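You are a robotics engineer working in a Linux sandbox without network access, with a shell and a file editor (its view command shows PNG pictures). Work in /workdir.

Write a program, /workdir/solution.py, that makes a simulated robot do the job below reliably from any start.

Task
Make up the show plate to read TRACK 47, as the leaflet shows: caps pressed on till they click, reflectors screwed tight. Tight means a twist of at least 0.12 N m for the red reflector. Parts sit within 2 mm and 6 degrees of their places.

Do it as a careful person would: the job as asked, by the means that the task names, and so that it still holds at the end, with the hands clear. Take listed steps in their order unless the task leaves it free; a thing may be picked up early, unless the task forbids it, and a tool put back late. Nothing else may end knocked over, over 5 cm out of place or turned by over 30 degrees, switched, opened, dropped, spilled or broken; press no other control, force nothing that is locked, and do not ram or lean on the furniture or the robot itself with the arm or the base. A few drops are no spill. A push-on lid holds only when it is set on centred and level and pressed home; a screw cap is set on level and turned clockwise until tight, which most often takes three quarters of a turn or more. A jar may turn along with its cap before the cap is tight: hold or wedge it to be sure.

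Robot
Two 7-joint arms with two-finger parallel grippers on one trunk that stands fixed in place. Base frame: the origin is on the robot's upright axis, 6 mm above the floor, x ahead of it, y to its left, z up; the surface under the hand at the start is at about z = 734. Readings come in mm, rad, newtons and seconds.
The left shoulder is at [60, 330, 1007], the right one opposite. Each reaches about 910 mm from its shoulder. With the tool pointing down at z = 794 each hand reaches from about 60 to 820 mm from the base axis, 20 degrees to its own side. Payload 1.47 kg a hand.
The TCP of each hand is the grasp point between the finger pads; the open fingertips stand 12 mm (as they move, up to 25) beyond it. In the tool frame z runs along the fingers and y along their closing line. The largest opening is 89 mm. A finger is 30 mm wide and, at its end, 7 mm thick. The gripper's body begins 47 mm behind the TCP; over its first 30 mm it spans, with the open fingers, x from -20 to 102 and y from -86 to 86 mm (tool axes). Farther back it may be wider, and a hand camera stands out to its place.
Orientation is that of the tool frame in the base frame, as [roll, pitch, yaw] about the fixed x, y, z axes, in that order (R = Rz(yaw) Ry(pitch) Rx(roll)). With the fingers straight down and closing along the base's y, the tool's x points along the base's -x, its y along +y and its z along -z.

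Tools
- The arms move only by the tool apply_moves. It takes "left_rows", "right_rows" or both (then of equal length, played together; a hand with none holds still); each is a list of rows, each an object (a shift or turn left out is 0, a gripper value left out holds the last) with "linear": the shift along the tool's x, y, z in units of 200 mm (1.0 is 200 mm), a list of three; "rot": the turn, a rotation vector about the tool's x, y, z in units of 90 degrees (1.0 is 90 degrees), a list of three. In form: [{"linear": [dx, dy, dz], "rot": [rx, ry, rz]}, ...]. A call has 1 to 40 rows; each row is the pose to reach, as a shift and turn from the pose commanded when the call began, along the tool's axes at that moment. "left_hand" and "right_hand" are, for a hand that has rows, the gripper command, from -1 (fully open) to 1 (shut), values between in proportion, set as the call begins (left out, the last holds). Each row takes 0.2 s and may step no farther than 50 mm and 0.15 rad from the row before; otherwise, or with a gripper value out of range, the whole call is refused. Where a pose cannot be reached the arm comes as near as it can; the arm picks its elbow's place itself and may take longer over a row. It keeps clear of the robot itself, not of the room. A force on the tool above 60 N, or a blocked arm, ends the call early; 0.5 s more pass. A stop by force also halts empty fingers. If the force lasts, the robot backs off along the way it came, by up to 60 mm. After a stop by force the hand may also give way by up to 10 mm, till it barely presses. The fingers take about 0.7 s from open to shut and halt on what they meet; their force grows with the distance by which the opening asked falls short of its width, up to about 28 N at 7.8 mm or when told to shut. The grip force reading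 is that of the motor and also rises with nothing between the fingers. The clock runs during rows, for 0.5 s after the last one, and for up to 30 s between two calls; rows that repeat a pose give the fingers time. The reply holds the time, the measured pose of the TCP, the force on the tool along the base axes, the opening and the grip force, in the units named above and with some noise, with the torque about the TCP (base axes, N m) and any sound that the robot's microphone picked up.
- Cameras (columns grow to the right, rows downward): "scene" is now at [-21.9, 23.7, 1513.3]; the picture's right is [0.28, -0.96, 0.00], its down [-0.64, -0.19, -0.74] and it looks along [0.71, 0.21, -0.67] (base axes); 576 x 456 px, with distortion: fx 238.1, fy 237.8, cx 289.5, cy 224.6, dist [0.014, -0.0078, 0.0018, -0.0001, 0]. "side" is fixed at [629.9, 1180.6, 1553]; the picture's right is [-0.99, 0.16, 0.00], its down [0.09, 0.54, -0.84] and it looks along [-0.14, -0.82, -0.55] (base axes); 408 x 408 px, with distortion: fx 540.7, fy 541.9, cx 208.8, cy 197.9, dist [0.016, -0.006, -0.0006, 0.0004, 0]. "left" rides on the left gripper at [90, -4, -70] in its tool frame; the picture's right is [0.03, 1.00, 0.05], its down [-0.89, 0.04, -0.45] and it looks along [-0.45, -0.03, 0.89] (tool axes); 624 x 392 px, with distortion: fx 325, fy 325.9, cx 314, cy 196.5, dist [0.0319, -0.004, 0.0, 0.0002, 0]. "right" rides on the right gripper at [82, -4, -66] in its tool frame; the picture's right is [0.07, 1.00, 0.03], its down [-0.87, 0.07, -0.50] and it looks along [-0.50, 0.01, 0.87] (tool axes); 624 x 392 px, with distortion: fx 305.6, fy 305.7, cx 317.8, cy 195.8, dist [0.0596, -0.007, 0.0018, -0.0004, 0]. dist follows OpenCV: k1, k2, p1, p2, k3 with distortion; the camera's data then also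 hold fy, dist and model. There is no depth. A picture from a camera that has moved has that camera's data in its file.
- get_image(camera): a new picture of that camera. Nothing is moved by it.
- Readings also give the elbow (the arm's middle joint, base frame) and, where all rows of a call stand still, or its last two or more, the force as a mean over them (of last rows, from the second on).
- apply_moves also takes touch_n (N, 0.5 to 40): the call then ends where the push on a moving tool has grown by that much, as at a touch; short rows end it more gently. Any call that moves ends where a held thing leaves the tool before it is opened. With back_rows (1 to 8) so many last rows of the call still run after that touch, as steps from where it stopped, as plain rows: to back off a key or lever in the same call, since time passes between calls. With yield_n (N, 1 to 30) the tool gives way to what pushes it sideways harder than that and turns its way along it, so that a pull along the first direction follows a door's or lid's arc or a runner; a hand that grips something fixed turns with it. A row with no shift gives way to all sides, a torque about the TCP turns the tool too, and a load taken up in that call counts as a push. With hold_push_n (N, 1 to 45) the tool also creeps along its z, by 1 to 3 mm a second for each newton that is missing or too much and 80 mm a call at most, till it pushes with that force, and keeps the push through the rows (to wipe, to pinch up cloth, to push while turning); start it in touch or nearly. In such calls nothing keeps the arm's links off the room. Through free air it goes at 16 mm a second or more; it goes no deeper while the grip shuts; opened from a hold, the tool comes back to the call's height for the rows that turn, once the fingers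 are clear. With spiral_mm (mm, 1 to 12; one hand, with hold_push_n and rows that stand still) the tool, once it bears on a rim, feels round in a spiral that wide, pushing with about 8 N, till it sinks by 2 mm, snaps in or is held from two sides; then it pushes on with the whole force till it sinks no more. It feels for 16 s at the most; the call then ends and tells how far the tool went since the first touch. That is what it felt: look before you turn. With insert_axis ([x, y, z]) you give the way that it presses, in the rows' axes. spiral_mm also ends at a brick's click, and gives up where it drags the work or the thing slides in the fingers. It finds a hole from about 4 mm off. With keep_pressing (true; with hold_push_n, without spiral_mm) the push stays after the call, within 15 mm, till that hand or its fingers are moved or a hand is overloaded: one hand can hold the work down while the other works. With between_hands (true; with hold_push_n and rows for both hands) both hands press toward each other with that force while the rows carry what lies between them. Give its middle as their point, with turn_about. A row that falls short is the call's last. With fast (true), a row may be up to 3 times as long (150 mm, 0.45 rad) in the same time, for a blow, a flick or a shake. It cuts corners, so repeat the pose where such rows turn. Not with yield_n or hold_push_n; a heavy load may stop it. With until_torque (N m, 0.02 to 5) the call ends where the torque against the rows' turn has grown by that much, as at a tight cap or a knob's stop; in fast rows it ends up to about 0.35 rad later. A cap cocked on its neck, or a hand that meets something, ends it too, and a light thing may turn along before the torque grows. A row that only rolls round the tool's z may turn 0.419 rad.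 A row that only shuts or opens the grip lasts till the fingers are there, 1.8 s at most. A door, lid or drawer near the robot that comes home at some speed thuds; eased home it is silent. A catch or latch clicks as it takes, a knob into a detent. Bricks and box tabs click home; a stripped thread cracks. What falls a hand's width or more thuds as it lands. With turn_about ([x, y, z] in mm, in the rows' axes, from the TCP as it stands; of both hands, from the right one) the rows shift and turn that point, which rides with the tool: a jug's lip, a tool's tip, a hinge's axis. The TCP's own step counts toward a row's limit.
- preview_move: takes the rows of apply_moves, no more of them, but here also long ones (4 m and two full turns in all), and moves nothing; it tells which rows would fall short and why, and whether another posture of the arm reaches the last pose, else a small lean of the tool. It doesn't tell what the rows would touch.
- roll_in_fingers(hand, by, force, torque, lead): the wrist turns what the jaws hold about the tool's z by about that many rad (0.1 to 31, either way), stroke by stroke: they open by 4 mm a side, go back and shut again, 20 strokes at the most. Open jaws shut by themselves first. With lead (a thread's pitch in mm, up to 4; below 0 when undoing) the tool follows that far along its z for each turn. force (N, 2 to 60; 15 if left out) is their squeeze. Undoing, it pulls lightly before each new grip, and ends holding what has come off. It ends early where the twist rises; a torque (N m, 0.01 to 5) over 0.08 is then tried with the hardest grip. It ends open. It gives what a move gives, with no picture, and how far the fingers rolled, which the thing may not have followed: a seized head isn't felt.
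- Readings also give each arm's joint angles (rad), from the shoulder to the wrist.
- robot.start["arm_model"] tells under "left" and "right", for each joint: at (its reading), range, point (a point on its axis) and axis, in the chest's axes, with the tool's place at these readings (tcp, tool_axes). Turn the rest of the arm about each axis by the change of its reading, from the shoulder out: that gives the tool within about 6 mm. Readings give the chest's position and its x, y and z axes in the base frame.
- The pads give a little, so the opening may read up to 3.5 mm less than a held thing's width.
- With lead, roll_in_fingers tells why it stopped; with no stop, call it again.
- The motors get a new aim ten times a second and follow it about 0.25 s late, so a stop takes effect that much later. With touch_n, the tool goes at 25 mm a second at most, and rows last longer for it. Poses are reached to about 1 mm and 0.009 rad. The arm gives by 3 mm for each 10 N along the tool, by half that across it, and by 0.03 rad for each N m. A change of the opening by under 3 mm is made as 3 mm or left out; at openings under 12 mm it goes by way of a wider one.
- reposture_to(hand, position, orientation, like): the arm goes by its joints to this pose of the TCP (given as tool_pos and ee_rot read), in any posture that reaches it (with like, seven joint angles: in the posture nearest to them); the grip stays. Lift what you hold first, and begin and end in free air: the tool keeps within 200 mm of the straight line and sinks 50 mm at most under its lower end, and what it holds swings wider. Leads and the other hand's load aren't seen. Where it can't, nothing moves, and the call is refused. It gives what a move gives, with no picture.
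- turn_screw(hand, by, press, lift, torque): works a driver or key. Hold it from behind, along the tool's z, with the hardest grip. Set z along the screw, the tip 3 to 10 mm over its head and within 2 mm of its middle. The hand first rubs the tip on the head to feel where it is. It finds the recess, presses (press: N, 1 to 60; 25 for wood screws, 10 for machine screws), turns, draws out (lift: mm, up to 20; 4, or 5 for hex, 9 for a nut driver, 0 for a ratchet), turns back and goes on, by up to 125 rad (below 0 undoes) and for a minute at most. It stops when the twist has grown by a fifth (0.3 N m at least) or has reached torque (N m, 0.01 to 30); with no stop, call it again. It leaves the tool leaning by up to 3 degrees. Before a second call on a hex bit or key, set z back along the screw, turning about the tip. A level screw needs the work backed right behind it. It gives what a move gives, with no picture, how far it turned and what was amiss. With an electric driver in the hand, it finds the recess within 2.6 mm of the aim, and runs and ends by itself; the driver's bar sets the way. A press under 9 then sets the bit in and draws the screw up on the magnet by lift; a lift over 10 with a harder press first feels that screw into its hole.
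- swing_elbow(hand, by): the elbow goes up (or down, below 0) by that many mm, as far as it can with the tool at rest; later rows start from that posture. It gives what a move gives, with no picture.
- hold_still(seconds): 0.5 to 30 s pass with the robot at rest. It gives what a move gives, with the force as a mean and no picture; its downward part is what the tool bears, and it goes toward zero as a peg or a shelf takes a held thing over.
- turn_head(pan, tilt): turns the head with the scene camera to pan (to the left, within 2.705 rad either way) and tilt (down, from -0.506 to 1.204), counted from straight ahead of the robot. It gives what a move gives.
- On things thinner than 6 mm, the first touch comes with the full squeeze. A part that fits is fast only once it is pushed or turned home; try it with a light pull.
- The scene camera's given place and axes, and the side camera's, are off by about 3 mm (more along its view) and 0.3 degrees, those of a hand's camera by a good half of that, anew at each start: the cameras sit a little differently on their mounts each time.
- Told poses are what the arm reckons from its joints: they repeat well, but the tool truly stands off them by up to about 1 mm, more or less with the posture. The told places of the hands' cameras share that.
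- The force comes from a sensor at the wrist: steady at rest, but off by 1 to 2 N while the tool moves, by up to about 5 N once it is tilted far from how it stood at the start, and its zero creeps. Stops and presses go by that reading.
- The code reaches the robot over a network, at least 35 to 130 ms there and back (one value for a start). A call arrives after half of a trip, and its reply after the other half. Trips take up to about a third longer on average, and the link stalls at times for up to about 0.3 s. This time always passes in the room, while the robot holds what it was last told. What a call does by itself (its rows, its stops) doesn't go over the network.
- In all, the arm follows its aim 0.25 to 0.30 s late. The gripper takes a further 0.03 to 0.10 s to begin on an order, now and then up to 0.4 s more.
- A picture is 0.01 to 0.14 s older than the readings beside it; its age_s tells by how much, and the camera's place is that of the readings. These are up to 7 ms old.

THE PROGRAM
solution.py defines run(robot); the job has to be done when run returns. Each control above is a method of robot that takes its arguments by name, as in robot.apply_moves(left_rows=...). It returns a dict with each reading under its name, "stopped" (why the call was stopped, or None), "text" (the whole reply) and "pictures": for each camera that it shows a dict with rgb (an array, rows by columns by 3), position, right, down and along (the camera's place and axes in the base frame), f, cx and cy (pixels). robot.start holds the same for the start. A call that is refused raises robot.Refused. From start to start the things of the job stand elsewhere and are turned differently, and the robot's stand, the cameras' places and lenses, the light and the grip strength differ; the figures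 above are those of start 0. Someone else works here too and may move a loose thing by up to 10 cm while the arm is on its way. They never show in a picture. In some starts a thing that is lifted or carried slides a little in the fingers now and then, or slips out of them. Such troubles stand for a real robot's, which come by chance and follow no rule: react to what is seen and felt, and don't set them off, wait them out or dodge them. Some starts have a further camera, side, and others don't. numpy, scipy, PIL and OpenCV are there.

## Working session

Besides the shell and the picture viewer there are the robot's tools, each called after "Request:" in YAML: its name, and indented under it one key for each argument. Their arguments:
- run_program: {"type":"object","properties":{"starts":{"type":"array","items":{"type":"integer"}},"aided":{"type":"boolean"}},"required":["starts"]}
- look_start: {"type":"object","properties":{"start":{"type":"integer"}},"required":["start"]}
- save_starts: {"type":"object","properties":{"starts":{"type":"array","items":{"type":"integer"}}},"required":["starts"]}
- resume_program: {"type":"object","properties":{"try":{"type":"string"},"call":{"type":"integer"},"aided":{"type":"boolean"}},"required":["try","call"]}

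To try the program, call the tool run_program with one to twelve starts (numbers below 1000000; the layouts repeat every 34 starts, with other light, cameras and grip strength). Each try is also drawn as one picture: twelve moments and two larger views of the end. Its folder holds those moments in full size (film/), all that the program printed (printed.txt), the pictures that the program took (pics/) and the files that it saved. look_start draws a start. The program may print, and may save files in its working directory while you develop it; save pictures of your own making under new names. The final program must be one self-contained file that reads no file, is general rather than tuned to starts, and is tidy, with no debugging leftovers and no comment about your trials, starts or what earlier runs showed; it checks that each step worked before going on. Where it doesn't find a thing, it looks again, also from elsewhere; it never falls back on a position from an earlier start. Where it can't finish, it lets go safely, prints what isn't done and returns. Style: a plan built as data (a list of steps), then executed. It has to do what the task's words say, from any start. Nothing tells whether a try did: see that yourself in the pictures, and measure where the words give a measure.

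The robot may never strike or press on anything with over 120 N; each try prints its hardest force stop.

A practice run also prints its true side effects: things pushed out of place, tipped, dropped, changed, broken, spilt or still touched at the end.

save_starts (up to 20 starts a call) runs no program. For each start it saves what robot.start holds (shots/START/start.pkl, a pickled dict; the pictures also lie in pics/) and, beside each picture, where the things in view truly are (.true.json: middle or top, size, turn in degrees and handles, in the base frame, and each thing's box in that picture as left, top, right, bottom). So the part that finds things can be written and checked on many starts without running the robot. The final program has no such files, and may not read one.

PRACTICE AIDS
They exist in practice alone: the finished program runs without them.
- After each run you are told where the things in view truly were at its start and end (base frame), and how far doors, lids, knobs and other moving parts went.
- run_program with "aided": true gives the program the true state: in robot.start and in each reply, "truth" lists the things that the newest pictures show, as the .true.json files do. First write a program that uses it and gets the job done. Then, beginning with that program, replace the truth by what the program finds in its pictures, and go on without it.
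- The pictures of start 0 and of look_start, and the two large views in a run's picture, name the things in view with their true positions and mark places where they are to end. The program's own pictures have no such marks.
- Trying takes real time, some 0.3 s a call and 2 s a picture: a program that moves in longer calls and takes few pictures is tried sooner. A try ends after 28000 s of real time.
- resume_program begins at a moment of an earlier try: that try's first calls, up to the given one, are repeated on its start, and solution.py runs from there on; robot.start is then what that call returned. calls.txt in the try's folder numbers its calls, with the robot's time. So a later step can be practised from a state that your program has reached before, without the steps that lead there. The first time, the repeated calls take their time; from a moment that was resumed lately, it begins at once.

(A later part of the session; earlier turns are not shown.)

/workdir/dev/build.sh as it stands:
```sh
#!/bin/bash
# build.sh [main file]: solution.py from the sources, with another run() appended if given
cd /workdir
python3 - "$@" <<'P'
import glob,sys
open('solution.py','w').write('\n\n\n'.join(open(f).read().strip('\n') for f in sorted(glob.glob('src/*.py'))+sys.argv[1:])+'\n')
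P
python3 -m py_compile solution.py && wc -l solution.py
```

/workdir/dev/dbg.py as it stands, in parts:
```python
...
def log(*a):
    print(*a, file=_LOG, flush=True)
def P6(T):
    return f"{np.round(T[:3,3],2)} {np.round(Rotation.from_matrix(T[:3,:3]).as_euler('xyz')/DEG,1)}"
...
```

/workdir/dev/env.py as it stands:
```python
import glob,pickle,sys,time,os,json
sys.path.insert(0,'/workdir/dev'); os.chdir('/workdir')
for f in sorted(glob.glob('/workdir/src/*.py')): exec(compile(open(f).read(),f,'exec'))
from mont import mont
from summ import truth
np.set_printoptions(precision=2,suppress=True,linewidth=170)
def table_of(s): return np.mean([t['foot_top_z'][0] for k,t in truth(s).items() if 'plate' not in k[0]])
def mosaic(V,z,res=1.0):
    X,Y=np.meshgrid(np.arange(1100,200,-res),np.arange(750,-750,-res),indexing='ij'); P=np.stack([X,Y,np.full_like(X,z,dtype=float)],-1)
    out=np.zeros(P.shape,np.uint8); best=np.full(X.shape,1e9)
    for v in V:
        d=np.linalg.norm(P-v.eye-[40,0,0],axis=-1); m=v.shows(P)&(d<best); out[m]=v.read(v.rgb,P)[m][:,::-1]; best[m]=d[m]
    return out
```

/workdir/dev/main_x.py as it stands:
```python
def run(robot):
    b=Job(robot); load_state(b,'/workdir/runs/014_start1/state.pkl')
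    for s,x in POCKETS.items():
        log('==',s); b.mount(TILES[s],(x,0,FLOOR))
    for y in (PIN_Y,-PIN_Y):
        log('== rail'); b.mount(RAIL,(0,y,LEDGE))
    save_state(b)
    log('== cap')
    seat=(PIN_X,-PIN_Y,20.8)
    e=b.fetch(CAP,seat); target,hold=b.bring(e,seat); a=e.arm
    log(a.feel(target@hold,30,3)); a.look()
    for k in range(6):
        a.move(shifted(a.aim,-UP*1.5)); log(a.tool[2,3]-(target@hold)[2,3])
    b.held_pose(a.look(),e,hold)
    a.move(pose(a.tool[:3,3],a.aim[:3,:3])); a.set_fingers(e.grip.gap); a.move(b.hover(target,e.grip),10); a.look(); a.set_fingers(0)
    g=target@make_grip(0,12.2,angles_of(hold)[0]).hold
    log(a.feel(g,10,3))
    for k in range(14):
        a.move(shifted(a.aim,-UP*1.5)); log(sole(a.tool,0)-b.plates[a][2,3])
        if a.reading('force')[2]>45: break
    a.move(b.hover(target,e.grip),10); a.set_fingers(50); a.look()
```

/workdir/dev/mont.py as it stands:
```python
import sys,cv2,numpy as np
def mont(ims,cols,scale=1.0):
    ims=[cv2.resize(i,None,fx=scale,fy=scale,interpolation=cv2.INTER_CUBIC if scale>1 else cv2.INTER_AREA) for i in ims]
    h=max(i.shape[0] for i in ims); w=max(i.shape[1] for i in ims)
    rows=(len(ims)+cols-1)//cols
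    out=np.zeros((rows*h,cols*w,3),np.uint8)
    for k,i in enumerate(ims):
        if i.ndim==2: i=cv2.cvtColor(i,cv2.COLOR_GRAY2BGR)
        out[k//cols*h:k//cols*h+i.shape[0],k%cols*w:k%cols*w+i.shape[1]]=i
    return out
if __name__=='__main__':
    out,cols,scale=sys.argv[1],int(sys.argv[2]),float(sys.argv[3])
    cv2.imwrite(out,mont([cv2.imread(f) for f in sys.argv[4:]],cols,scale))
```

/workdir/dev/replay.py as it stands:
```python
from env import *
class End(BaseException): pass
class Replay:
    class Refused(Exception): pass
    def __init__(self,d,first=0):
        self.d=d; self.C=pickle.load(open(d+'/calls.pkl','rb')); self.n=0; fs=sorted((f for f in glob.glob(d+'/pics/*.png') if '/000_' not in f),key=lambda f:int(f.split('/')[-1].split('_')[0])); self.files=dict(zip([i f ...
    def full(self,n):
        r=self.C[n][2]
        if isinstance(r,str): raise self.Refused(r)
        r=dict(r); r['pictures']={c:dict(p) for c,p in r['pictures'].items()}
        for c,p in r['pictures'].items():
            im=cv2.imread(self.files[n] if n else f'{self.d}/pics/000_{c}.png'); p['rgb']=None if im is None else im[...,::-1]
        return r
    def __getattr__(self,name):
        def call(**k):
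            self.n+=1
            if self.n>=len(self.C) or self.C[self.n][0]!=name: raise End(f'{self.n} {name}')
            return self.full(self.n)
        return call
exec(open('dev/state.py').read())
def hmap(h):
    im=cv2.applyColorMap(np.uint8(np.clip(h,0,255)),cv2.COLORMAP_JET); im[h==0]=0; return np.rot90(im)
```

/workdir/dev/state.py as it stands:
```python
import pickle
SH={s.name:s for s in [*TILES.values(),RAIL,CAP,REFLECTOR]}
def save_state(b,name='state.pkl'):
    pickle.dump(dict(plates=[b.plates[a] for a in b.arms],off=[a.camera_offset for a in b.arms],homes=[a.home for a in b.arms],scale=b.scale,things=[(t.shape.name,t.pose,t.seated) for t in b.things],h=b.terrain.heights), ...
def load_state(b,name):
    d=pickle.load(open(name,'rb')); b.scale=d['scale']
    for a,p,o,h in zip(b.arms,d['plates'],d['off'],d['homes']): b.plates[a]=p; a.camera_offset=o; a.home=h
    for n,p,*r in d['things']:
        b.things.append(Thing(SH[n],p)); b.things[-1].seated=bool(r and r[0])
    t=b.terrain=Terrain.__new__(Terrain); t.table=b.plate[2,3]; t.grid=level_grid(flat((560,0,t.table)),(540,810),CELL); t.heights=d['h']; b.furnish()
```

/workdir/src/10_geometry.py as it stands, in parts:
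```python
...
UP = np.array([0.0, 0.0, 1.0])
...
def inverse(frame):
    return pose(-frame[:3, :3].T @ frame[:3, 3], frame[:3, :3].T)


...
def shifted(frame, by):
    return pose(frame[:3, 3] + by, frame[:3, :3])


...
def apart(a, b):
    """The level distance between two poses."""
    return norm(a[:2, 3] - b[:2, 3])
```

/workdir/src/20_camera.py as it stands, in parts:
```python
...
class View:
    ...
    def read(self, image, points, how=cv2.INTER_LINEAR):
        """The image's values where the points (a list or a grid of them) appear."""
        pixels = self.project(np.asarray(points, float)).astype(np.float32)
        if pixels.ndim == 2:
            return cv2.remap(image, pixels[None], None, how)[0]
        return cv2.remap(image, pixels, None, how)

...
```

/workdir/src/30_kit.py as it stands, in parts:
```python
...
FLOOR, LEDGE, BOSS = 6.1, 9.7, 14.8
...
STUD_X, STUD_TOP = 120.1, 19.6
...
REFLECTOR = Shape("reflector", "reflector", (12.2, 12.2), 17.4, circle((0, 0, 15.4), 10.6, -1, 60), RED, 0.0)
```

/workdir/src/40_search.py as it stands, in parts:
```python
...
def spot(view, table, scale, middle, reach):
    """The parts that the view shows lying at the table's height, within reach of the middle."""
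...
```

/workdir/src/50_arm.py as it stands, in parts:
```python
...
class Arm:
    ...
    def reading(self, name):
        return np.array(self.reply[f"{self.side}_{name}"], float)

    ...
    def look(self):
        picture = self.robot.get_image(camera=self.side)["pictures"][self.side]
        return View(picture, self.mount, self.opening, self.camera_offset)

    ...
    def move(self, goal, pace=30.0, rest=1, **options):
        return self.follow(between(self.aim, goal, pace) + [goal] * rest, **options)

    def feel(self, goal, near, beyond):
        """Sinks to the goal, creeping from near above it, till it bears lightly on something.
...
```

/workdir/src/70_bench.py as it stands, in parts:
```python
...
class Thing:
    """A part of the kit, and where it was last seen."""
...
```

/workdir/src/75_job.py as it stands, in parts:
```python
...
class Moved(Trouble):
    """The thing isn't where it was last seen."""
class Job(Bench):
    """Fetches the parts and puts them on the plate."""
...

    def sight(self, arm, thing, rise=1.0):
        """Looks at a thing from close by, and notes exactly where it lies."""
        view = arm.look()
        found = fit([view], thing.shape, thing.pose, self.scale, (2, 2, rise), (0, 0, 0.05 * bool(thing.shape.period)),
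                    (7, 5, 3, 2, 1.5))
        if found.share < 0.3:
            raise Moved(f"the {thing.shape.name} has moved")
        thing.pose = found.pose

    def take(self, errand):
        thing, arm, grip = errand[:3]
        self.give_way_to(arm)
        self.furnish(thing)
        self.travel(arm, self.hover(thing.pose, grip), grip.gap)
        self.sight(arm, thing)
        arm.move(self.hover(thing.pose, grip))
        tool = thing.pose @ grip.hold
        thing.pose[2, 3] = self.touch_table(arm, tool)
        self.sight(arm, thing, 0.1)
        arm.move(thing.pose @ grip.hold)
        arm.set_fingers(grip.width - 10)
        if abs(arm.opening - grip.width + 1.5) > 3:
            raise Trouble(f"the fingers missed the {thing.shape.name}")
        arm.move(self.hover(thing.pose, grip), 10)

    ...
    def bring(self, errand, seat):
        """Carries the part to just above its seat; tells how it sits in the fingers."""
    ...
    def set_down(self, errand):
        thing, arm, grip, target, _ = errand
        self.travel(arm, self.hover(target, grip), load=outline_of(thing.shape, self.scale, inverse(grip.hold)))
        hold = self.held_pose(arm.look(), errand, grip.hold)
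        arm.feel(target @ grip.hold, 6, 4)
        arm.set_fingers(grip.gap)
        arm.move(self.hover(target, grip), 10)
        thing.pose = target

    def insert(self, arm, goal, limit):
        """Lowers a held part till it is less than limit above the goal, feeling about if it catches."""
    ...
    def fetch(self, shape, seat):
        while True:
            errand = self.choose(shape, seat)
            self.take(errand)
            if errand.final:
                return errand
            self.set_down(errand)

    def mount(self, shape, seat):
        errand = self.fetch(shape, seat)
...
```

```bash
cd /workdir && grep -E 'SEAT|==' runs/016_start1/log.txt; tail -38 runs/016_start1/log.txt | grep -v ' pic'| cut -c1-170; python3 - <<'E'
import sys,glob,cv2
sys.path.insert(0,'dev')
from mont import mont
fs=sorted(glob.glob('runs/016_start1/pics/*.png'))[-6:]
cv2.imwrite('dev/m1.png',mont([cv2.imread(f)[::-1,::-1] for f in fs],3,0.8))
E
```

```text
== T
  SEAT tile T [-0.68 -0.54  0.99] [-0.1 -0.1 -0.2]
== R
  SEAT tile R [0.15 0.27 0.91] [-0.3  0.3 -0. ]
== A
  SEAT tile A [0.09 0.25 1.02] [0.3 0.1 0.1]
== C
  SEAT tile C [1.19 0.08 0.89] [0.2 0.1 0.2]
== K
   #144 342.1 apply l 11 {'touch_n': 2.5} [583.7, 15.2, 764.8] F[0.1, 0.2, -0.1] Tz-0.02 w42.9 q3=-0.147 row 9: touch
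   #145 343.2 apply l 2  [584.2, 15.1, 764.7] F[-1.2, 1.2, 3.0] Tz-0.05 w42.9 q3=-0.145 
  SEAT tile C [1.19 0.08 0.89] [0.2 0.1 0.2]
  fit[held_pose] tile C share 0.68/184 d [ 0.33 -0.04  0.22] [-0.  -0.3 -0. ] at [584.   14.2 737.1] s0.9997 
   #147 344.3 apply l 1  [583.4, 15.2, 764.8] F[1.2, -0.2, -0.2] Tz-0.03 w42.9 q3=-0.145 
   #148 346.0 apply l 3 {'left_hand': -0.07} [583.5, 15.2, 764.8] F[0.1, 0.1, -0.4] Tz-0.02 w48.0 q3=-0.143 
   #149 347.7 apply l 5  [583.6, 15.8, 800.3] F[0.0, 0.1, -0.1] Tz-0.02 w48.0 q3=-0.147 
  fit[sight] tile C share 0.95/210 d [ 0.83 -0.65  0.68] [0. 0. 0.] at [583.2  14.9 736.9] s0.9997 
== K
   #151 350.6 apply l 9 {'left_hand': 0.12} [584.9, 210.2, 800.8] F[0.5, -0.1, -0.5] Tz0.01 w39.2 q3=-0.323 
   #152 352.9 apply l 8 {'left_hand': 0.12} [585.9, 380.5, 802.3] F[0.4, 0.2, 0.0] Tz0.02 w39.2 q3=-0.496 
  fit[sight] tile K share 0.89/211 d [-0.22 -0.01  0.58] [ 0.   0.  -0.1] at [585.1 399.6 729.8] s0.9997 
   #154 354.2 apply l 2  [586.0, 380.4, 802.3] F[0.6, 0.1, -0.1] Tz0.03 w39.2 q3=-0.496 
   #155 356.7 apply l 9 {'touch_n': 3} [585.0, 399.3, 763.2] F[0.2, 0.1, 0.0] Tz-0.01 w39.2 q3=-0.48 
   #156 358.8 apply l 14 {'touch_n': 2.5} [584.3, 399.5, 757.9] F[0.5, 0.1, 0.4] Tz0.03 w39.2 q3=-0.476 row 7: touch
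   #157 359.9 apply l 2  [584.7, 399.5, 757.9] F[-0.7, 0.0, 4.1] Tz-0.01 w39.2 q3=-0.475 
  fit[sight] tile K share 0.74/211 d [-0.31 -0.06 -0.02] [0.  0.  0.1] at [584.8 399.5 730.2] s0.9997 
   #159 361.2 apply l 2  [585.0, 399.6, 760.0] F[0.3, -0.1, -0.1] Tz0.01 w39.2 q3=-0.476 
   #160 362.9 apply l 3 {'left_hand': 0.66} [585.0, 399.6, 760.0] F[0.2, -0.2, 0.0] Tz0.0 w25.3 q3=-0.476 
   #161 364.8 apply l 6  [586.0, 380.5, 802.5] F[0.4, 0.0, -0.6] Tz0.0 w25.3 q3=-0.482 
   #162 367.2 apply l 9  [539.6, 197.5, 802.3] F[0.3, 0.1, -0.3] Tz0.01 w25.3 q3=-0.382 
   #163 369.8 apply l 9  [488.7, -8.6, 801.6] F[0.3, -0.1, -0.7] Tz0.01 w25.3 q3=-0.241 
   #164 370.7 apply l 1  [488.6, -8.5, 801.7] F[0.3, -0.2, -0.4] Tz0.01 w25.3 q3=-0.241 
  fit[held_pose] tile K share 0.59/155 d [-0.17 -0.25  0.02] [0.7 0.  0. ] at [488.9  -8.5 772.1] s0.9997 
   #166 373.4 apply l 9 {'touch_n': 3} [488.9, 10.4, 766.0] F[0.2, 0.0, 0.0] Tz0.01 w25.3 q3=-0.237 
   #167 375.9 apply l 11 {'touch_n': 2.5} [488.9, 10.0, 760.0] F[0.3, 0.0, 0.3] Tz0.02 w25.3 q3=-0.236 row 9: touch
   #168 377.0 apply l 2  [489.4, 9.1, 759.9] F[-1.0, 0.9, 4.8] Tz-0.01 w25.3 q3=-0.236 
   #169 378.9 apply l 3 {'left_hand': 0.12} [489.4, 9.2, 759.9] F[0.4, -0.4, 0.0] Tz0.01 w39.7 q3=-0.234 
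   #170 380.8 apply l 6  [489.0, -8.3, 801.2] F[0.3, -0.4, 0.1] Tz0.0 w39.7 q3=-0.225 
   #171 383.5 apply l 9 {'left_hand': -0.27} [488.8, 1.9, 801.1] F[-0.8, 0.5, 0.0] Tz-0.02 w56.3 q3=-0.272 
   #172 385.7 apply l 8 {'left_hand': -0.27} [488.8, 10.2, 800.3] F[0.0, -0.1, -0.5] Tz-0.02 w56.3 q3=-0.431 
  fit[sight] tile K share 0.12/211 d [-0.84  1.37 -0.27] [0.  0.  6.3] at [488.1  11.6 730. ] s0.9997 
```

View /workdir/dev/m1.png

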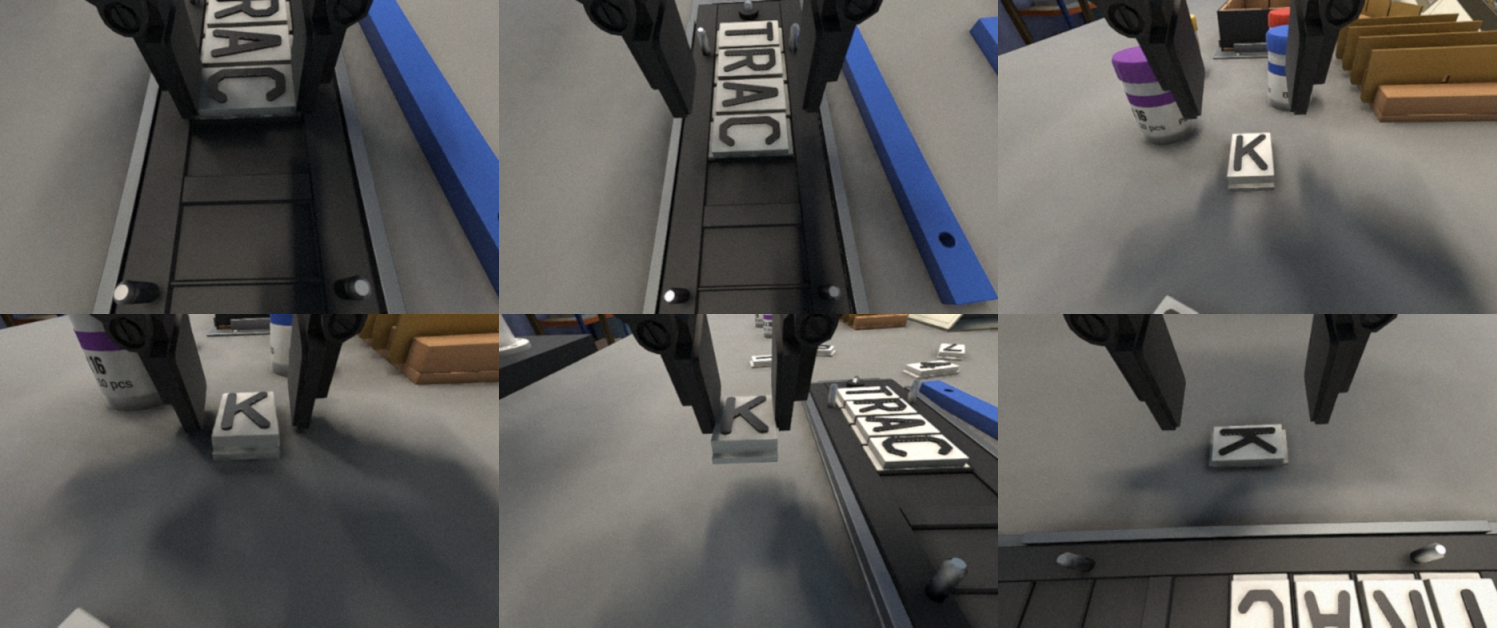

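```bash
cd /workdir && python3 - <<'E'
s=open('src/75_job.py').read()
s=s.replace('''        if found.share < 0.3:
            raise Moved(f"the {thing.shape.name} has moved")
''','''        if found.share < 0.3:
            self.things.remove(thing)
            self.notice(view, thing.shape, thing.pose)
            raise Moved(f"the {thing.shape.name} has moved")
''')
s=s.replace('''    def sight(self''','''    def notice(self, view, shape, near):
        """Notes the likeliest part of the shape that the view shows and that isn't known yet."""
        new = [sighting for sighting in spot(view, self.terrain.table, self.scale, near[:3, 3], 250)
               if sighting.shape is shape and all(apart(sighting.pose, thing.pose) > 10 for thing in self.things)]
        if new:
            self.things.append(Thing(shape, max(new, key=lambda sighting: sighting.merit).pose))

    def sight(self''')
s=s.replace('''            self.take(errand)
            if errand.final:
                return errand''','''            try:
                self.take(errand)
            except Moved:
                continue
            if errand.final:
                return errand''')
s=s.replace('''        self.sight(arm, thing)
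        return errand, target''','''        arm.look()
        return errand, target''')
s=s.replace('''        arm.feel(target @ grip.hold, 6, 4)
''','''        arm.feel(target @ grip.hold, 6, 4)
        arm.move(shifted(arm.aim, UP * 1.7), rest=0)
''')
open('src/75_job.py','w').write(s)
E
dev/build.sh dev/state.py dev/main_x.py dev/dbg.py
```

```text
1270 solution.py
```

Request:
resume_program:
  try: "014_start1"
  call: 98

```text
start 1: the program ran to its end; ended at 660 s after 366 calls; force stops 0; side effects: none; picture: runs/017_start1/film.png
truly, at the start (base frame, mm): letter t tile middle [427.0, 360.0, 736.0], turned 143.0 degrees; letter r tile middle [406.0, 266.0, 736.0], turned 77.0 degrees; letter a tile middle [424.0, 105.0, 736.0], turned -141.0 degrees; letter c tile middle [708.0, 352.0, 736.0], turned -28.0 degrees; letter k tile middle [586.0, 399.0, 736.0], turned 4.0 degrees; figure four tile middle [682.0, 185.0, 736.0], turned -79.0 degrees; figure seven tile middle [738.0, 250.0, 736.0], turned 150.0 degrees; clamp rail middle [665.0, 30.0, 736.0], turned -83.0 degrees; clamp rail middle [763.0, 5.0, 736.0], turned 92.0 degrees; black push cap middle [553.0, -280.0, 737.0], turned -169.0 degrees; black push cap middle [815.0, -238.0, 737.0], turned -152.0 degrees; black push cap middle [698.0, -105.0, 737.0], turned 129.0 degrees; black push cap middle [462.0, -211.0, 737.0], turned 52.0 degrees; red reflector middle [683.0, -345.0, 739.0], turned 37.0 degrees; red reflector middle [580.0, -225.0, 739.0], turned 152.0 degrees; show plate back middle [585.0, 10.0, 746.0], turned -90.0 degrees
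truly, at the end (base frame, mm): letter t tile middle [584.0, 100.0, 742.0], turned -90.0 degrees; letter r tile middle [585.0, 72.0, 742.0], turned -90.0 degrees; letter a tile middle [585.0, 44.0, 742.0], turned -90.0 degrees; letter c tile middle [585.0, 16.0, 742.0], turned -90.0 degrees; letter k tile middle [586.0, -13.0, 742.0], turned -90.0 degrees; figure four tile middle [585.0, -51.0, 742.0], turned -90.0 degrees; figure seven tile middle [586.0, -79.0, 742.0], turned -90.0 degrees; clamp rail middle [617.0, 11.0, 746.0], turned -90.0 degrees; clamp rail middle [554.0, 11.0, 746.0], turned 90.0 degrees; black push cap middle [553.0, -280.0, 737.0], turned -169.0 degrees; black push cap middle [554.0, -68.0, 758.0], turned 129.0 degrees; red reflector middle [683.0, -345.0, 739.0], turned 37.0 degrees; red reflector middle [580.0, -225.0, 739.0], turned 152.0 degrees; show plate back middle [585.0, 11.0, 746.0], turned -90.0 degrees; figure one tile middle [506.0, 255.0, 736.0], turned -84.0 degrees; purple bolt pot middle [521.0, 436.0, 758.0], turned -139.0 degrees
```

```bash
cd /workdir && grep -E 'SEAT|==' runs/017_start1/log.txt | tr '\n' ' '; sed -n '/== cap/,$p' runs/017_start1/log.txt | grep -v ' pic'| tail -n +9 | sed 's/q3=[-0-9.]*//; s/apply//' | cut -c1-190; python3 - <<'E'
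import sys,glob,cv2
sys.path.insert(0,'dev')
from mont import mont
fs=sorted(glob.glob('runs/017_start1/pics/*.png'))[-8:]
cv2.imwrite('dev/m1.png',mont([cv2.imread(f)[::-1,::-1][20:300,160:470] for f in fs],4,1.4))
E
```

```text
== T   SEAT tile T [-0.31 -0.47  2.  ] [-0.   0.  -0.2] == R   SEAT tile R [ 0.12 -0.17  1.13] [ 0. -0. -0.] == A   SEAT tile A [-0.3   0.47  1.21] [ 0.1  0.1 -0.1] == C   SEAT tile C [0.66 0.25 1.47] [ 0.1 -0.  -0.1] == K   SEAT tile K [-0.23  0.15  0.86] [ 0.   0.4 -0. ] == 4   SEAT tile 4 [0.67 0.19 0.19] [0.1 0.  0.2] == 7   SEAT tile 7 [ 0.15 -0.    0.4 ] [-0.  -0.1  0. ] == rail   SEAT rail [-0.34  0.24  0.29] [-0.4  0.1 -0.2] == rail   SEAT rail [0.04 0.47 0.49] [ 0.3  0.  -0.1] == cap    #321 609.2  r 14 {'touch_n': 2.5} [695.8, -105.8, 755.5] F[-0.3, 0.1, -0.6] Tz0.0 w28.5  row 7: touch
   #322 610.3  r 2  [696.0, -105.7, 755.4] F[-2.1, -0.4, 2.4] Tz-0.02 w28.5  
  fit[sight] cap share 0.37/70 d [ 1.44  0.42 -0.01] [0. 0. 0.] at [ 697.6 -105.3  730.9] s0.9997 
   #324 611.5  r 2  [697.1, -105.7, 759.5] F[-0.3, -0.3, -1.1] Tz-0.01 w28.5  
   #325 613.0  r 3 {'right_hand': 0.91} [697.0, -105.7, 759.4] F[-0.2, -0.2, -1.1] Tz-0.01 w13.6  
   #326 614.9  r 6  [696.8, -105.3, 800.5] F[-0.5, -0.2, -1.1] Tz-0.01 w13.6  
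   #327 617.1  r 8  [552.6, -68.7, 801.2] F[-0.7, 0.4, -0.8] Tz-0.01 w13.6  
  fit[held_pose] cap share 0.41/39 d [ 0.48  1.27 -0.22] [ 0. -0. -0.] at [553.1 -67.3 772.2] s0.9997 
  fit[bring] plate share 0.81/138 d [-0.18 -0.13  0.27] [0.  0.  0.1] at [584.3  10.2 731. ] s0.9997 
   #329 618.5  r 3 {'touch_n': 3} [552.2, -68.8, 795.0] F[-0.8, -0.1, -1.0] Tz-0.01 w13.6  
  fit[held_pose] cap share 0.46/39 d [ 0.17 -0.01 -0.11] [0.1 0.  0. ] at [552.7 -67.5 765.8] s0.9997 
  fit[bring] plate share 0.81/128 d [-0.12 -0.08  0.2 ] [0. 0. 0.] at [584.4  10.1 730.9] s0.9997 
   #331 620.0  r 3 {'touch_n': 3} [552.5, -68.9, 789.5] F[-0.8, 0.1, -0.8] Tz0.0 w13.6  
   #332 623.0  r 13 {'touch_n': 2.5} [552.7, -68.8, 781.5] F[-0.7, -0.1, -0.6] Tz-0.01 w13.6  row 12: touch
   #333 624.2  r 2  [552.8, -68.8, 781.4] F[-1.2, 0.0, 2.4] Tz-0.01 w13.6  
0.5776090203810327
   #335 625.4  r 2  [552.9, -69.0, 781.4] F[-0.6, 0.8, 3.7] Tz-0.01 w13.6  
0.5776090203810327
   #336 626.5  r 2  [553.1, -68.8, 781.3] F[-2.5, -0.8, 7.4] Tz-0.01 w13.6  
0.47760902038100994
   #337 627.6  r 2  [553.2, -68.8, 781.3] F[-3.4, -0.4, 9.0] Tz-0.01 w13.6  
0.47760902038100994
   #338 628.6  r 2  [553.4, -68.7, 781.4] F[-4.3, -0.9, 11.0] Tz-0.01 w13.6  
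0.5776090203810327
   #339 629.7  r 2  [553.5, -68.7, 781.3] F[-6.2, -1.8, 14.7] Tz-0.01 w13.6  
0.47760902038100994
   #340 630.8  r 2  [553.6, -68.5, 781.3] F[-7.1, -2.1, 16.4] Tz-0.01 w13.6  
0.47760902038100994
  fit[held_pose] cap share 0.41/37 d [ 0.76 -1.32 -0.04] [-0. -0.  0.] at [555.1 -68.4 752.1] s0.9997 
   #342 632.0  r 2  [553.6, -68.5, 781.5] F[-0.8, 0.1, -0.2] Tz-0.01 w13.6  
   #343 633.5  r 3 {'right_hand': 0.36} [553.6, -68.4, 781.6] F[-0.8, 0.3, -0.9] Tz-0.01 w28.5  
   #344 634.8  r 3  [553.1, -68.5, 800.6] F[-0.6, 0.2, -1.0] Tz-0.01 w28.5  
   #346 636.6  r 3 {'right_hand': 1.0} [553.1, -68.4, 800.6] F[-0.6, 0.2, -1.0] Tz-0.01 w0.0  
   #347 637.5  r 1 {'touch_n': 3} [552.9, -68.1, 798.6] F[-0.4, 0.0, -0.9] Tz-0.01 w0.0  
   #348 640.8  r 14 {'touch_n': 2.5} [552.9, -68.0, 788.9] F[-0.6, -0.1, -0.4] Tz0.0 w0.0  row 13: touch
   #349 641.8  r 2  [553.0, -67.9, 788.8] F[-2.1, -0.8, 2.7] Tz-0.01 w0.0  
0.11693138569387429
   #350 642.9  r 2  [553.0, -67.9, 788.7] F[-3.2, -1.4, 4.9] Tz-0.01 w0.0  
33.835801454563466
   #351 644.0  r 2  [553.0, -67.8, 788.6] F[-4.3, -1.8, 6.7] Tz-0.01 w0.0  
33.73580145456344
   #352 645.1  r 2  [553.1, -67.7, 788.5] F[-6.1, -2.8, 10.4] Tz-0.01 w0.0  
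33.622022969631644
   #353 646.1  r 2  [553.2, -67.7, 788.4] F[-7.0, -3.2, 12.3] Tz-0.01 w0.0  
33.52202296963162
   #354 647.2  r 2  [553.2, -67.5, 788.3] F[-8.7, -4.0, 16.0] Tz-0.01 w0.0  
33.4220229696316
   #355 648.3  r 2  [553.4, -67.5, 788.1] F[-9.6, -4.5, 17.6] Tz-0.01 w0.0  
33.22202296963167
   #356 649.4  r 2  [553.7, -67.5, 788.0] F[-10.3, -4.9, 19.4] Tz-0.01 w0.0  
33.09207126715853
   #357 650.5  r 2  [553.7, -67.5, 787.8] F[-10.0, -4.2, 21.9] Tz-0.01 w0.0  
32.892071267158485
   #358 651.5  r 2  [553.1, -67.5, 787.2] F[-12.2, -5.6, 23.4] Tz-0.02 w0.0  heard: snap
32.32202296963169
   #359 652.6  r 2  [553.1, -67.6, 787.1] F[-14.3, -5.6, 26.7] Tz-0.02 w0.0  
32.215169931881405
   #360 653.7  r 2  [553.2, -67.5, 787.1] F[-15.9, -7.2, 28.9] Tz-0.02 w0.0  
32.19207126715855
   #361 654.8  r 2  [553.2, -67.6, 787.1] F[-17.3, -6.9, 32.3] Tz-0.02 w0.0  
32.20834103975369
   #362 655.8  r 2  [553.2, -67.5, 787.0] F[-18.7, -8.5, 34.7] Tz-0.01 w0.0  
32.07838936464441
   #363 656.9  r 2  [553.2, -67.6, 787.0] F[-20.0, -8.4, 37.9] Tz-0.02 w0.0  
32.10153630007733
   #364 658.6  r 5  [552.9, -68.0, 801.5] F[-0.8, 0.0, -0.9] Tz-0.01 w0.0  
   #365 660.3  r 3 {'right_hand': -0.13} [553.0, -68.0, 801.4] F[-0.9, 0.0, -1.0] Tz-0.01 w49.6  
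```

View /workdir/dev/m1.png

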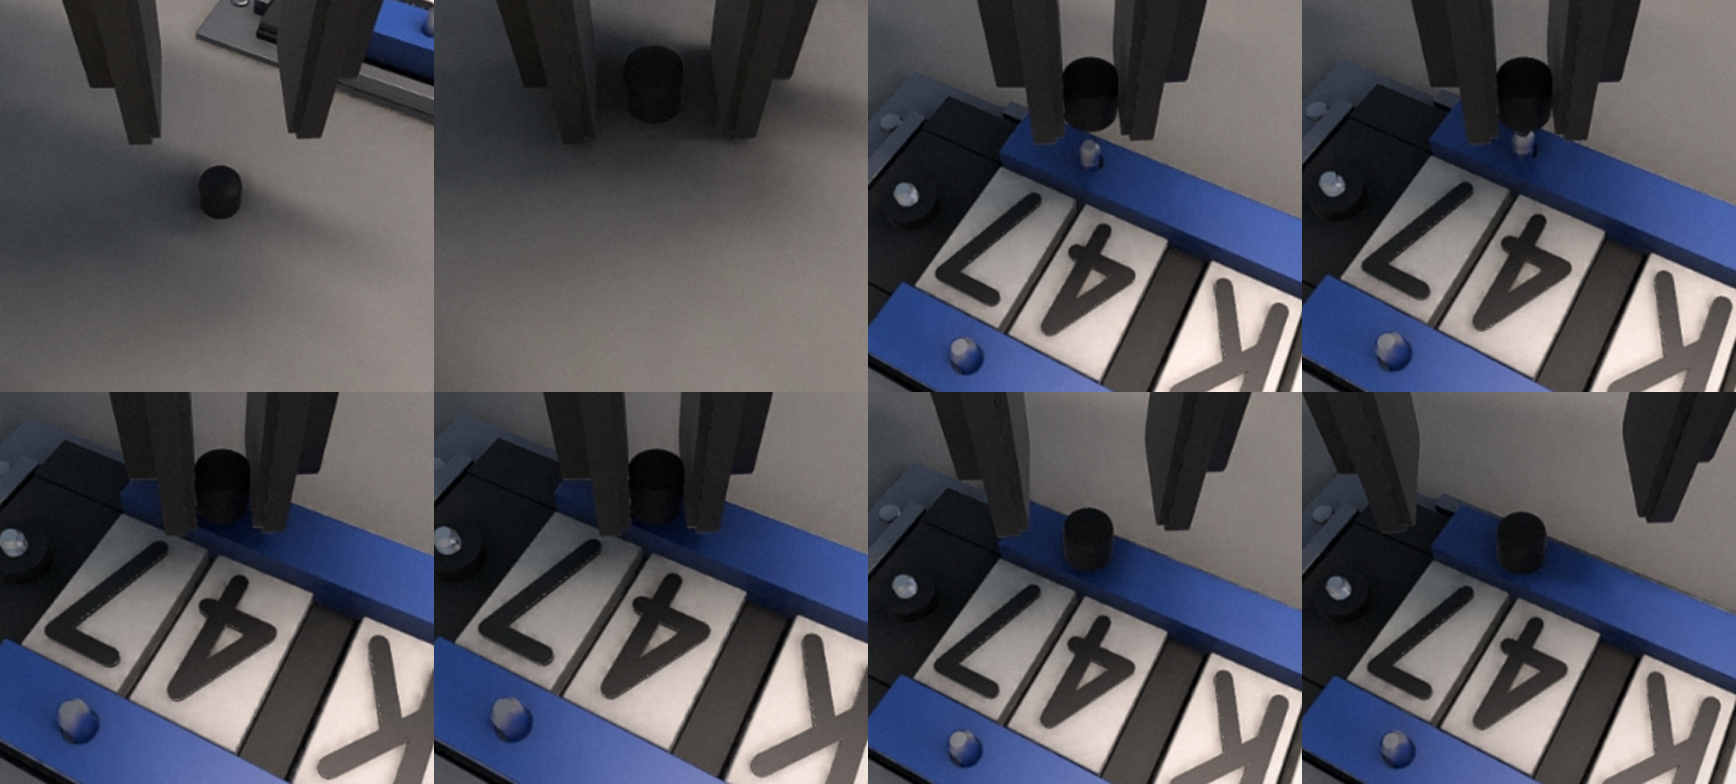

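```bash
cd /workdir; tail -1 runs/017_start1/calls.txt; python3 -c "
import pickle
C=pickle.load(open('runs/017_start1/calls.pkl','rb')); print({k:v for k,v in C[358][2].items() if not k.startswith(('left','right','text'))})"
cat > dev/main_x.py <<'E'
def run(robot):
    b=Job(robot); load_state(b,'/workdir/runs/017_start1/state.pkl')
    seat=(STUD_X,0,BOSS)
    e=b.fetch(REFLECTOR,seat); target,hold=b.bring(e,seat); a=e.arm
    log(a.feel(target@hold,30,5)); a.look()
    log(a.reading('joint angles'))
    for k in range(3):
        a.reply=robot.roll_in_fingers(hand=a.side,by=(3,3,20)[k],force=28,torque=0.18,lead=1.0)
        a.aim=a.tool
        log(P6(inverse(target@hold)@a.tool),a.reading('joint angles')); a.look()
    a.move(shifted(a.aim,UP*25)); a.look()
E
dev/build.sh dev/state.py dev/main_x.py dev/dbg.py
```

```text
464 660.4 s get_image
{'stopped': None, 'time_s': 651.5, 'chest position': [-0.7, -0.0, 1007.1], 'chest axes': [[1.0, 0.0, 0.0007], [0.0, 1.0, 0.0001], [-0.0007, -0.0001, 1.0]], 'head pan, tilt': [0.021, 0.923], 'heard': 'snap', 'pictures': {}}
1260 solution.py
```

Request:
resume_program:
  try: "017_start1"
  call: 464

```text
start 1: the program ran to its end; ended at 780 s after 27 calls; force stops 0; side effects: none; picture: runs/018_start1/film.png
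truly, at the start (base frame, mm): letter t tile middle [427.0, 360.0, 736.0], turned 143.0 degrees; letter r tile middle [406.0, 266.0, 736.0], turned 77.0 degrees; letter a tile middle [424.0, 105.0, 736.0], turned -141.0 degrees; letter c tile middle [708.0, 352.0, 736.0], turned -28.0 degrees; letter k tile middle [586.0, 399.0, 736.0], turned 4.0 degrees; figure four tile middle [682.0, 185.0, 736.0], turned -79.0 degrees; figure seven tile middle [738.0, 250.0, 736.0], turned 150.0 degrees; clamp rail middle [665.0, 30.0, 736.0], turned -83.0 degrees; clamp rail middle [763.0, 5.0, 736.0], turned 92.0 degrees; black push cap middle [553.0, -280.0, 737.0], turned -169.0 degrees; black push cap middle [815.0, -238.0, 737.0], turned -152.0 degrees; black push cap middle [698.0, -105.0, 737.0], turned 129.0 degrees; black push cap middle [462.0, -211.0, 737.0], turned 52.0 degrees; red reflector middle [683.0, -345.0, 739.0], turned 37.0 degrees; red reflector middle [580.0, -225.0, 739.0], turned 152.0 degrees; show plate back middle [585.0, 10.0, 746.0], turned -90.0 degrees
truly, at the end (base frame, mm): letter t tile middle [585.0, 100.0, 742.0], turned -90.0 degrees; letter r tile middle [584.0, 72.0, 742.0], turned -90.0 degrees; letter a tile middle [584.0, 43.0, 742.0], turned -90.0 degrees; letter c tile middle [584.0, 15.0, 742.0], turned -90.0 degrees; letter k tile middle [585.0, -14.0, 742.0], turned -90.0 degrees; figure four tile middle [585.0, -52.0, 742.0], turned -90.0 degrees; figure seven tile middle [585.0, -80.0, 742.0], turned -90.0 degrees; clamp rail middle [616.0, 10.0, 746.0], turned -90.0 degrees; clamp rail middle [553.0, 10.0, 746.0], turned 90.0 degrees; black push cap middle [553.0, -68.0, 758.0], turned 129.0 degrees; red reflector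 middle [683.0, -345.0, 739.0], turned 37.0 degrees; red reflector middle [585.0, -110.0, 754.0], turned -33.0 degrees; show plate back middle [585.0, 10.0, 746.0], turned -90.0 degrees; figure one tile middle [506.0, 255.0, 736.0], turned -84.0 degrees; purple bolt pot middle [521.0, 436.0, 758.0], turned -139.0 degrees; letter p tile middle [578.0, 296.0, 736.0], turned -113.0 degrees
```

```bash
cd /workdir && cat > dev/L <<'E'
#!/bin/bash
# L run [from-pattern]: condensed log
sed -n "/${2:-.}/,\$p" /workdir/runs/$1*/log.txt | grep -v ' pic' | sed 's/q3=[-0-9.]*//; s/apply//; s/ s[01]\.[0-9]* $//' | cut -c1-${W:-200}
E
cat > dev/V <<'E'
#!/usr/bin/env python3
# V run first last [crop]: montage of pictures by log call number
import sys; sys.path.insert(0,'/workdir/dev')
from replay import *
R=Replay(glob.glob(f'runs/{sys.argv[1]}*')[0]); a,b=int(sys.argv[2]),int(sys.argv[3]); crop=len(sys.argv)>4
ims=[]
for n,f in R.files.items():
    if a<=n<=b:
        im=cv2.imread(f)[::-1,::-1]; im=np.uint8(255*(im/255.)**0.75); im=np.ascontiguousarray(im[0:280,160:470] if crop else im)
        cv2.putText(im,str(n),(4,im.shape[0]-6),0,0.6,(0,255,255),2); ims.append(im)
cv2.imwrite('dev/m1.png',mont(ims,min(len(ims),5 if crop else 3),1.0 if crop else 0.7))
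E
chmod +x dev/L dev/V; W=420 dev/L 018 sight; dev/V 018 5 999 c 2>/dev/null
```

```text
  fit[sight] reflector share 0.50/60 d [0.63 0.5  1.49] [0. 0. 0.] at [ 580.8 -225.   731.4]
   #4 664.9  r 2  [581.9, -225.3, 804.9] F[-0.8, 0.2, -1.0] Tz-0.01 w38.4  
   #5 667.5  r 10 {'touch_n': 3} [581.4, -224.6, 758.6] F[-0.4, -0.2, -1.2] Tz-0.01 w38.4  
   #6 669.6  r 14 {'touch_n': 2.5} [582.1, -224.8, 754.6] F[-0.5, 0.2, -0.9] Tz-0.01 w38.4  row 7: touch
   #7 670.6  r 2  [582.1, -224.9, 754.6] F[-2.4, -0.3, 3.2] Tz0.01 w38.7  
  fit[sight] reflector share 0.58/60 d [ 0.64 -0.03  0.  ] [0. 0. 0.] at [ 581.4 -225.   730.9]
   #9 671.9  r 2  [581.7, -224.8, 763.6] F[-0.5, -0.2, -1.4] Tz-0.02 w38.4  
   #10 673.7  r 3 {'right_hand': 0.68} [581.7, -224.9, 763.6] F[-0.4, -0.3, -1.5] Tz-0.01 w24.0  
   #11 675.6  r 6  [582.6, -224.9, 805.5] F[-0.6, 0.1, -1.4] Tz-0.01 w24.0  
   #12 677.6  r 7  [585.3, -109.5, 805.0] F[-0.5, -0.2, -1.1] Tz-0.01 w24.0  
  fit[held_pose] reflector share 0.53/51 d [-0.44 -0.13  0.12] [-0.1  0.   0. ] at [ 584.5 -109.7  771.8]
  fit[bring] plate share 0.68/136 d [-0.26  0.    0.03] [0.  0.  0.1] at [584.5  10.3 730.8]
   #14 679.6  r 5 {'touch_n': 3} [585.8, -109.9, 790.1] F[-0.6, -0.1, -1.0] Tz-0.01 w24.0  
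  fit[held_pose] reflector share 0.65/52 d [-0.65  0.    0.46] [-0.2  2.4 -0. ] at [ 584.4 -110.2  757.9]
  fit[bring] plate share 0.54/96 d [-0.2  -0.05  0.15] [0.  0.  0.1] at [584.4  10.2 730.9]
   #16 681.1  r 3 {'touch_n': 3} [585.0, -109.9, 784.3] F[-0.9, 0.7, -1.0] Tz-0.01 w24.0  
   #17 682.7  r 13 {'touch_n': 2.5} [585.5, -109.6, 782.4] F[-0.1, 0.3, 0.4] Tz-0.01 w24.0  row 5: touch
   #18 683.8  r 2  [585.5, -109.6, 782.4] F[-1.7, -0.4, 3.0] Tz0.0 w24.0  
4.2641677529827575
[ 0.78  0.6  -0.42  1.85  0.33  0.73 -0.09]
   #20 692.2 roll_ r 0 {'by': 3, 'force': 28, 'torque': 0.18, 'lead': 1.0} [582.7, -109.1, 780.0] F[-0.8, -0.2, -1.2] Tz-0.01 w36.0  fingers rolled: 3.002 | strokes: 2
[-1.86 -1.33 -1.95] [  0.1   0.2 171.7] [ 1.06  0.71 -0.75  1.83  0.64  0.81  2.73]
   #22 715.9 roll_ r 0 {'by': 3, 'force': 28, 'torque': 0.18, 'lead': 1.0} [584.2, -109.9, 780.7] F[-0.3, -0.3, -1.0] Tz-0.01 w36.0  fingers rolled: 3.002 | strokes: 3
[-0.6  -0.16 -2.59] [  0.   -0.3 164. ] [ 0.99  0.68 -0.67  1.84  0.56  0.77  2.63]
   #24 778.1 roll_ r 0 {'by': 20, 'force': 28, 'torque': 0.18, 'lead': 1.0} [584.8, -108.8, 781.2] F[-1.0, -0.4, -0.8] Tz-0.01 w36.0  fingers rolled: 16.057 | strokes: 6
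[ 0.29 -1.06 -3.06] [  -0.1   -0.1 -175.5] [ 0.96  0.66 -0.63  1.84  0.53  0.77  3.01]
   #26 779.4  r 2  [584.4, -109.1, 806.0] F[-0.8, -0.7, -0.8] Tz-0.01 w36.0  
```

View /workdir/dev/m1.png

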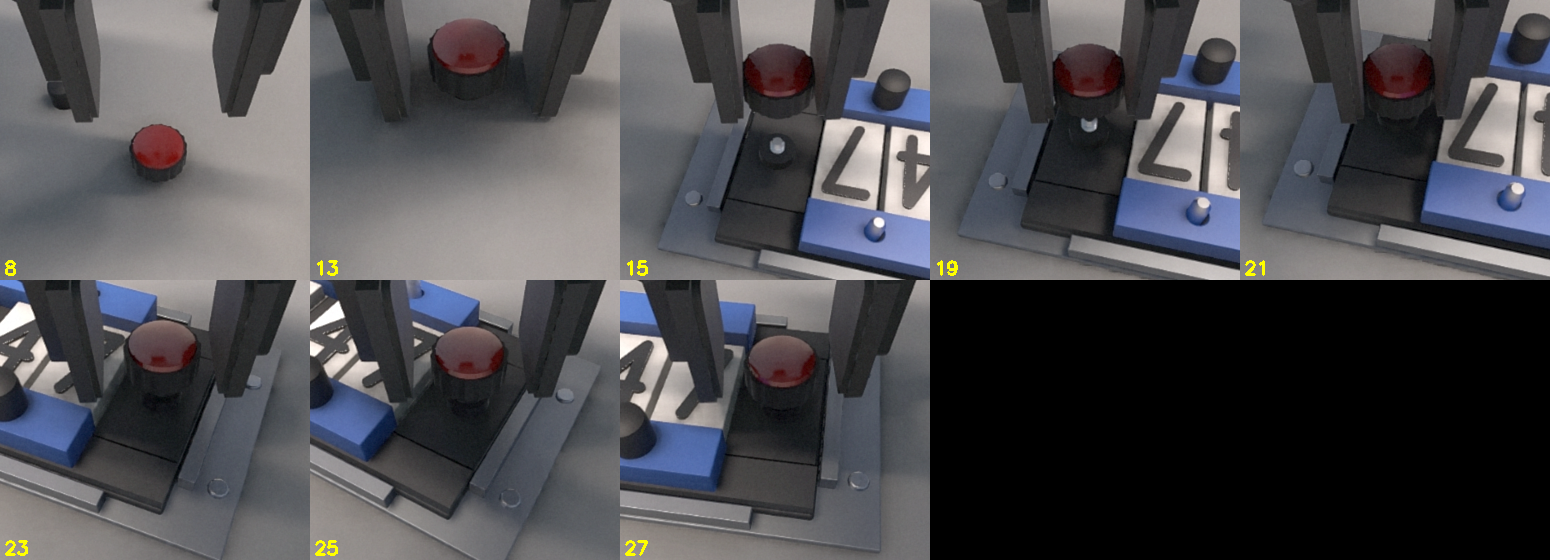

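```bash
cd /workdir && python3 -c "
import pickle
C=pickle.load(open('runs/018_start1/calls.pkl','rb')); print([(i,c[0],c[1].get('camera')) for i,c in enumerate(C[:4])]); print(C[0][2]['pictures'].keys())
for n in (22,24): print({k:v for k,v in C[n][2].items() if not k.startswith(('left','text','chest','head'))})"; ls runs/018_start1/pics/*.png | head -4; cat runs/018_start1/printed.txt | head
```

```text
[(0, 'start', None), (1, 'get_image', 'left'), (2, 'apply_moves', None), (3, 'get_image', 'right')]
dict_keys(['right'])
{'stopped': None, 'time_s': 715.9, 'right_tool_pos': [584.2, -109.9, 780.7], 'right_ee_rot': [-3.124, 0.042, -2.594], 'right_force': [-0.3, -0.3, -1.0], 'right_mean force': [-0.48, -0.32, -1.0], 'right_ft_torque': [0.04, -0.07, -0.01], 'right_grip_width': 36.0, 'right_finger_force': 0.1, 'right_joint angles': [0.995, 0.675, -0.667, 1.845, 0.565, 0.773, 2.628], 'right_elbow': [205.0, -167.0, 1210.0], 'fingers rolled': 3.002, 'strokes': 3, 'pictures': {}}
{'stopped': None, 'time_s': 778.1, 'right_tool_pos': [584.8, -108.8, 781.2], 'right_ee_rot': [-3.14, 0.042, -2.953], 'right_force': [-1.0, -0.4, -0.8], 'right_mean force': [-0.8, -0.45, -1.01], 'right_ft_torque': [0.05, -0.18, -0.01], 'right_grip_width': 36.0, 'right_finger_force': 0.0, 'right_joint angles': [0.963, 0.663, -0.63, 1.841, 0.529, 0.768, 3.012], 'right_elbow': [207.0, -172.1, 1211.9], 'fingers rolled': 16.057, 'strokes': 6, 'pictures': {}}
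runs/018_start1/pics/514_right.png
runs/018_start1/pics/515_left.png
runs/018_start1/pics/517_right.png
runs/018_start1/pics/523_right.png
```

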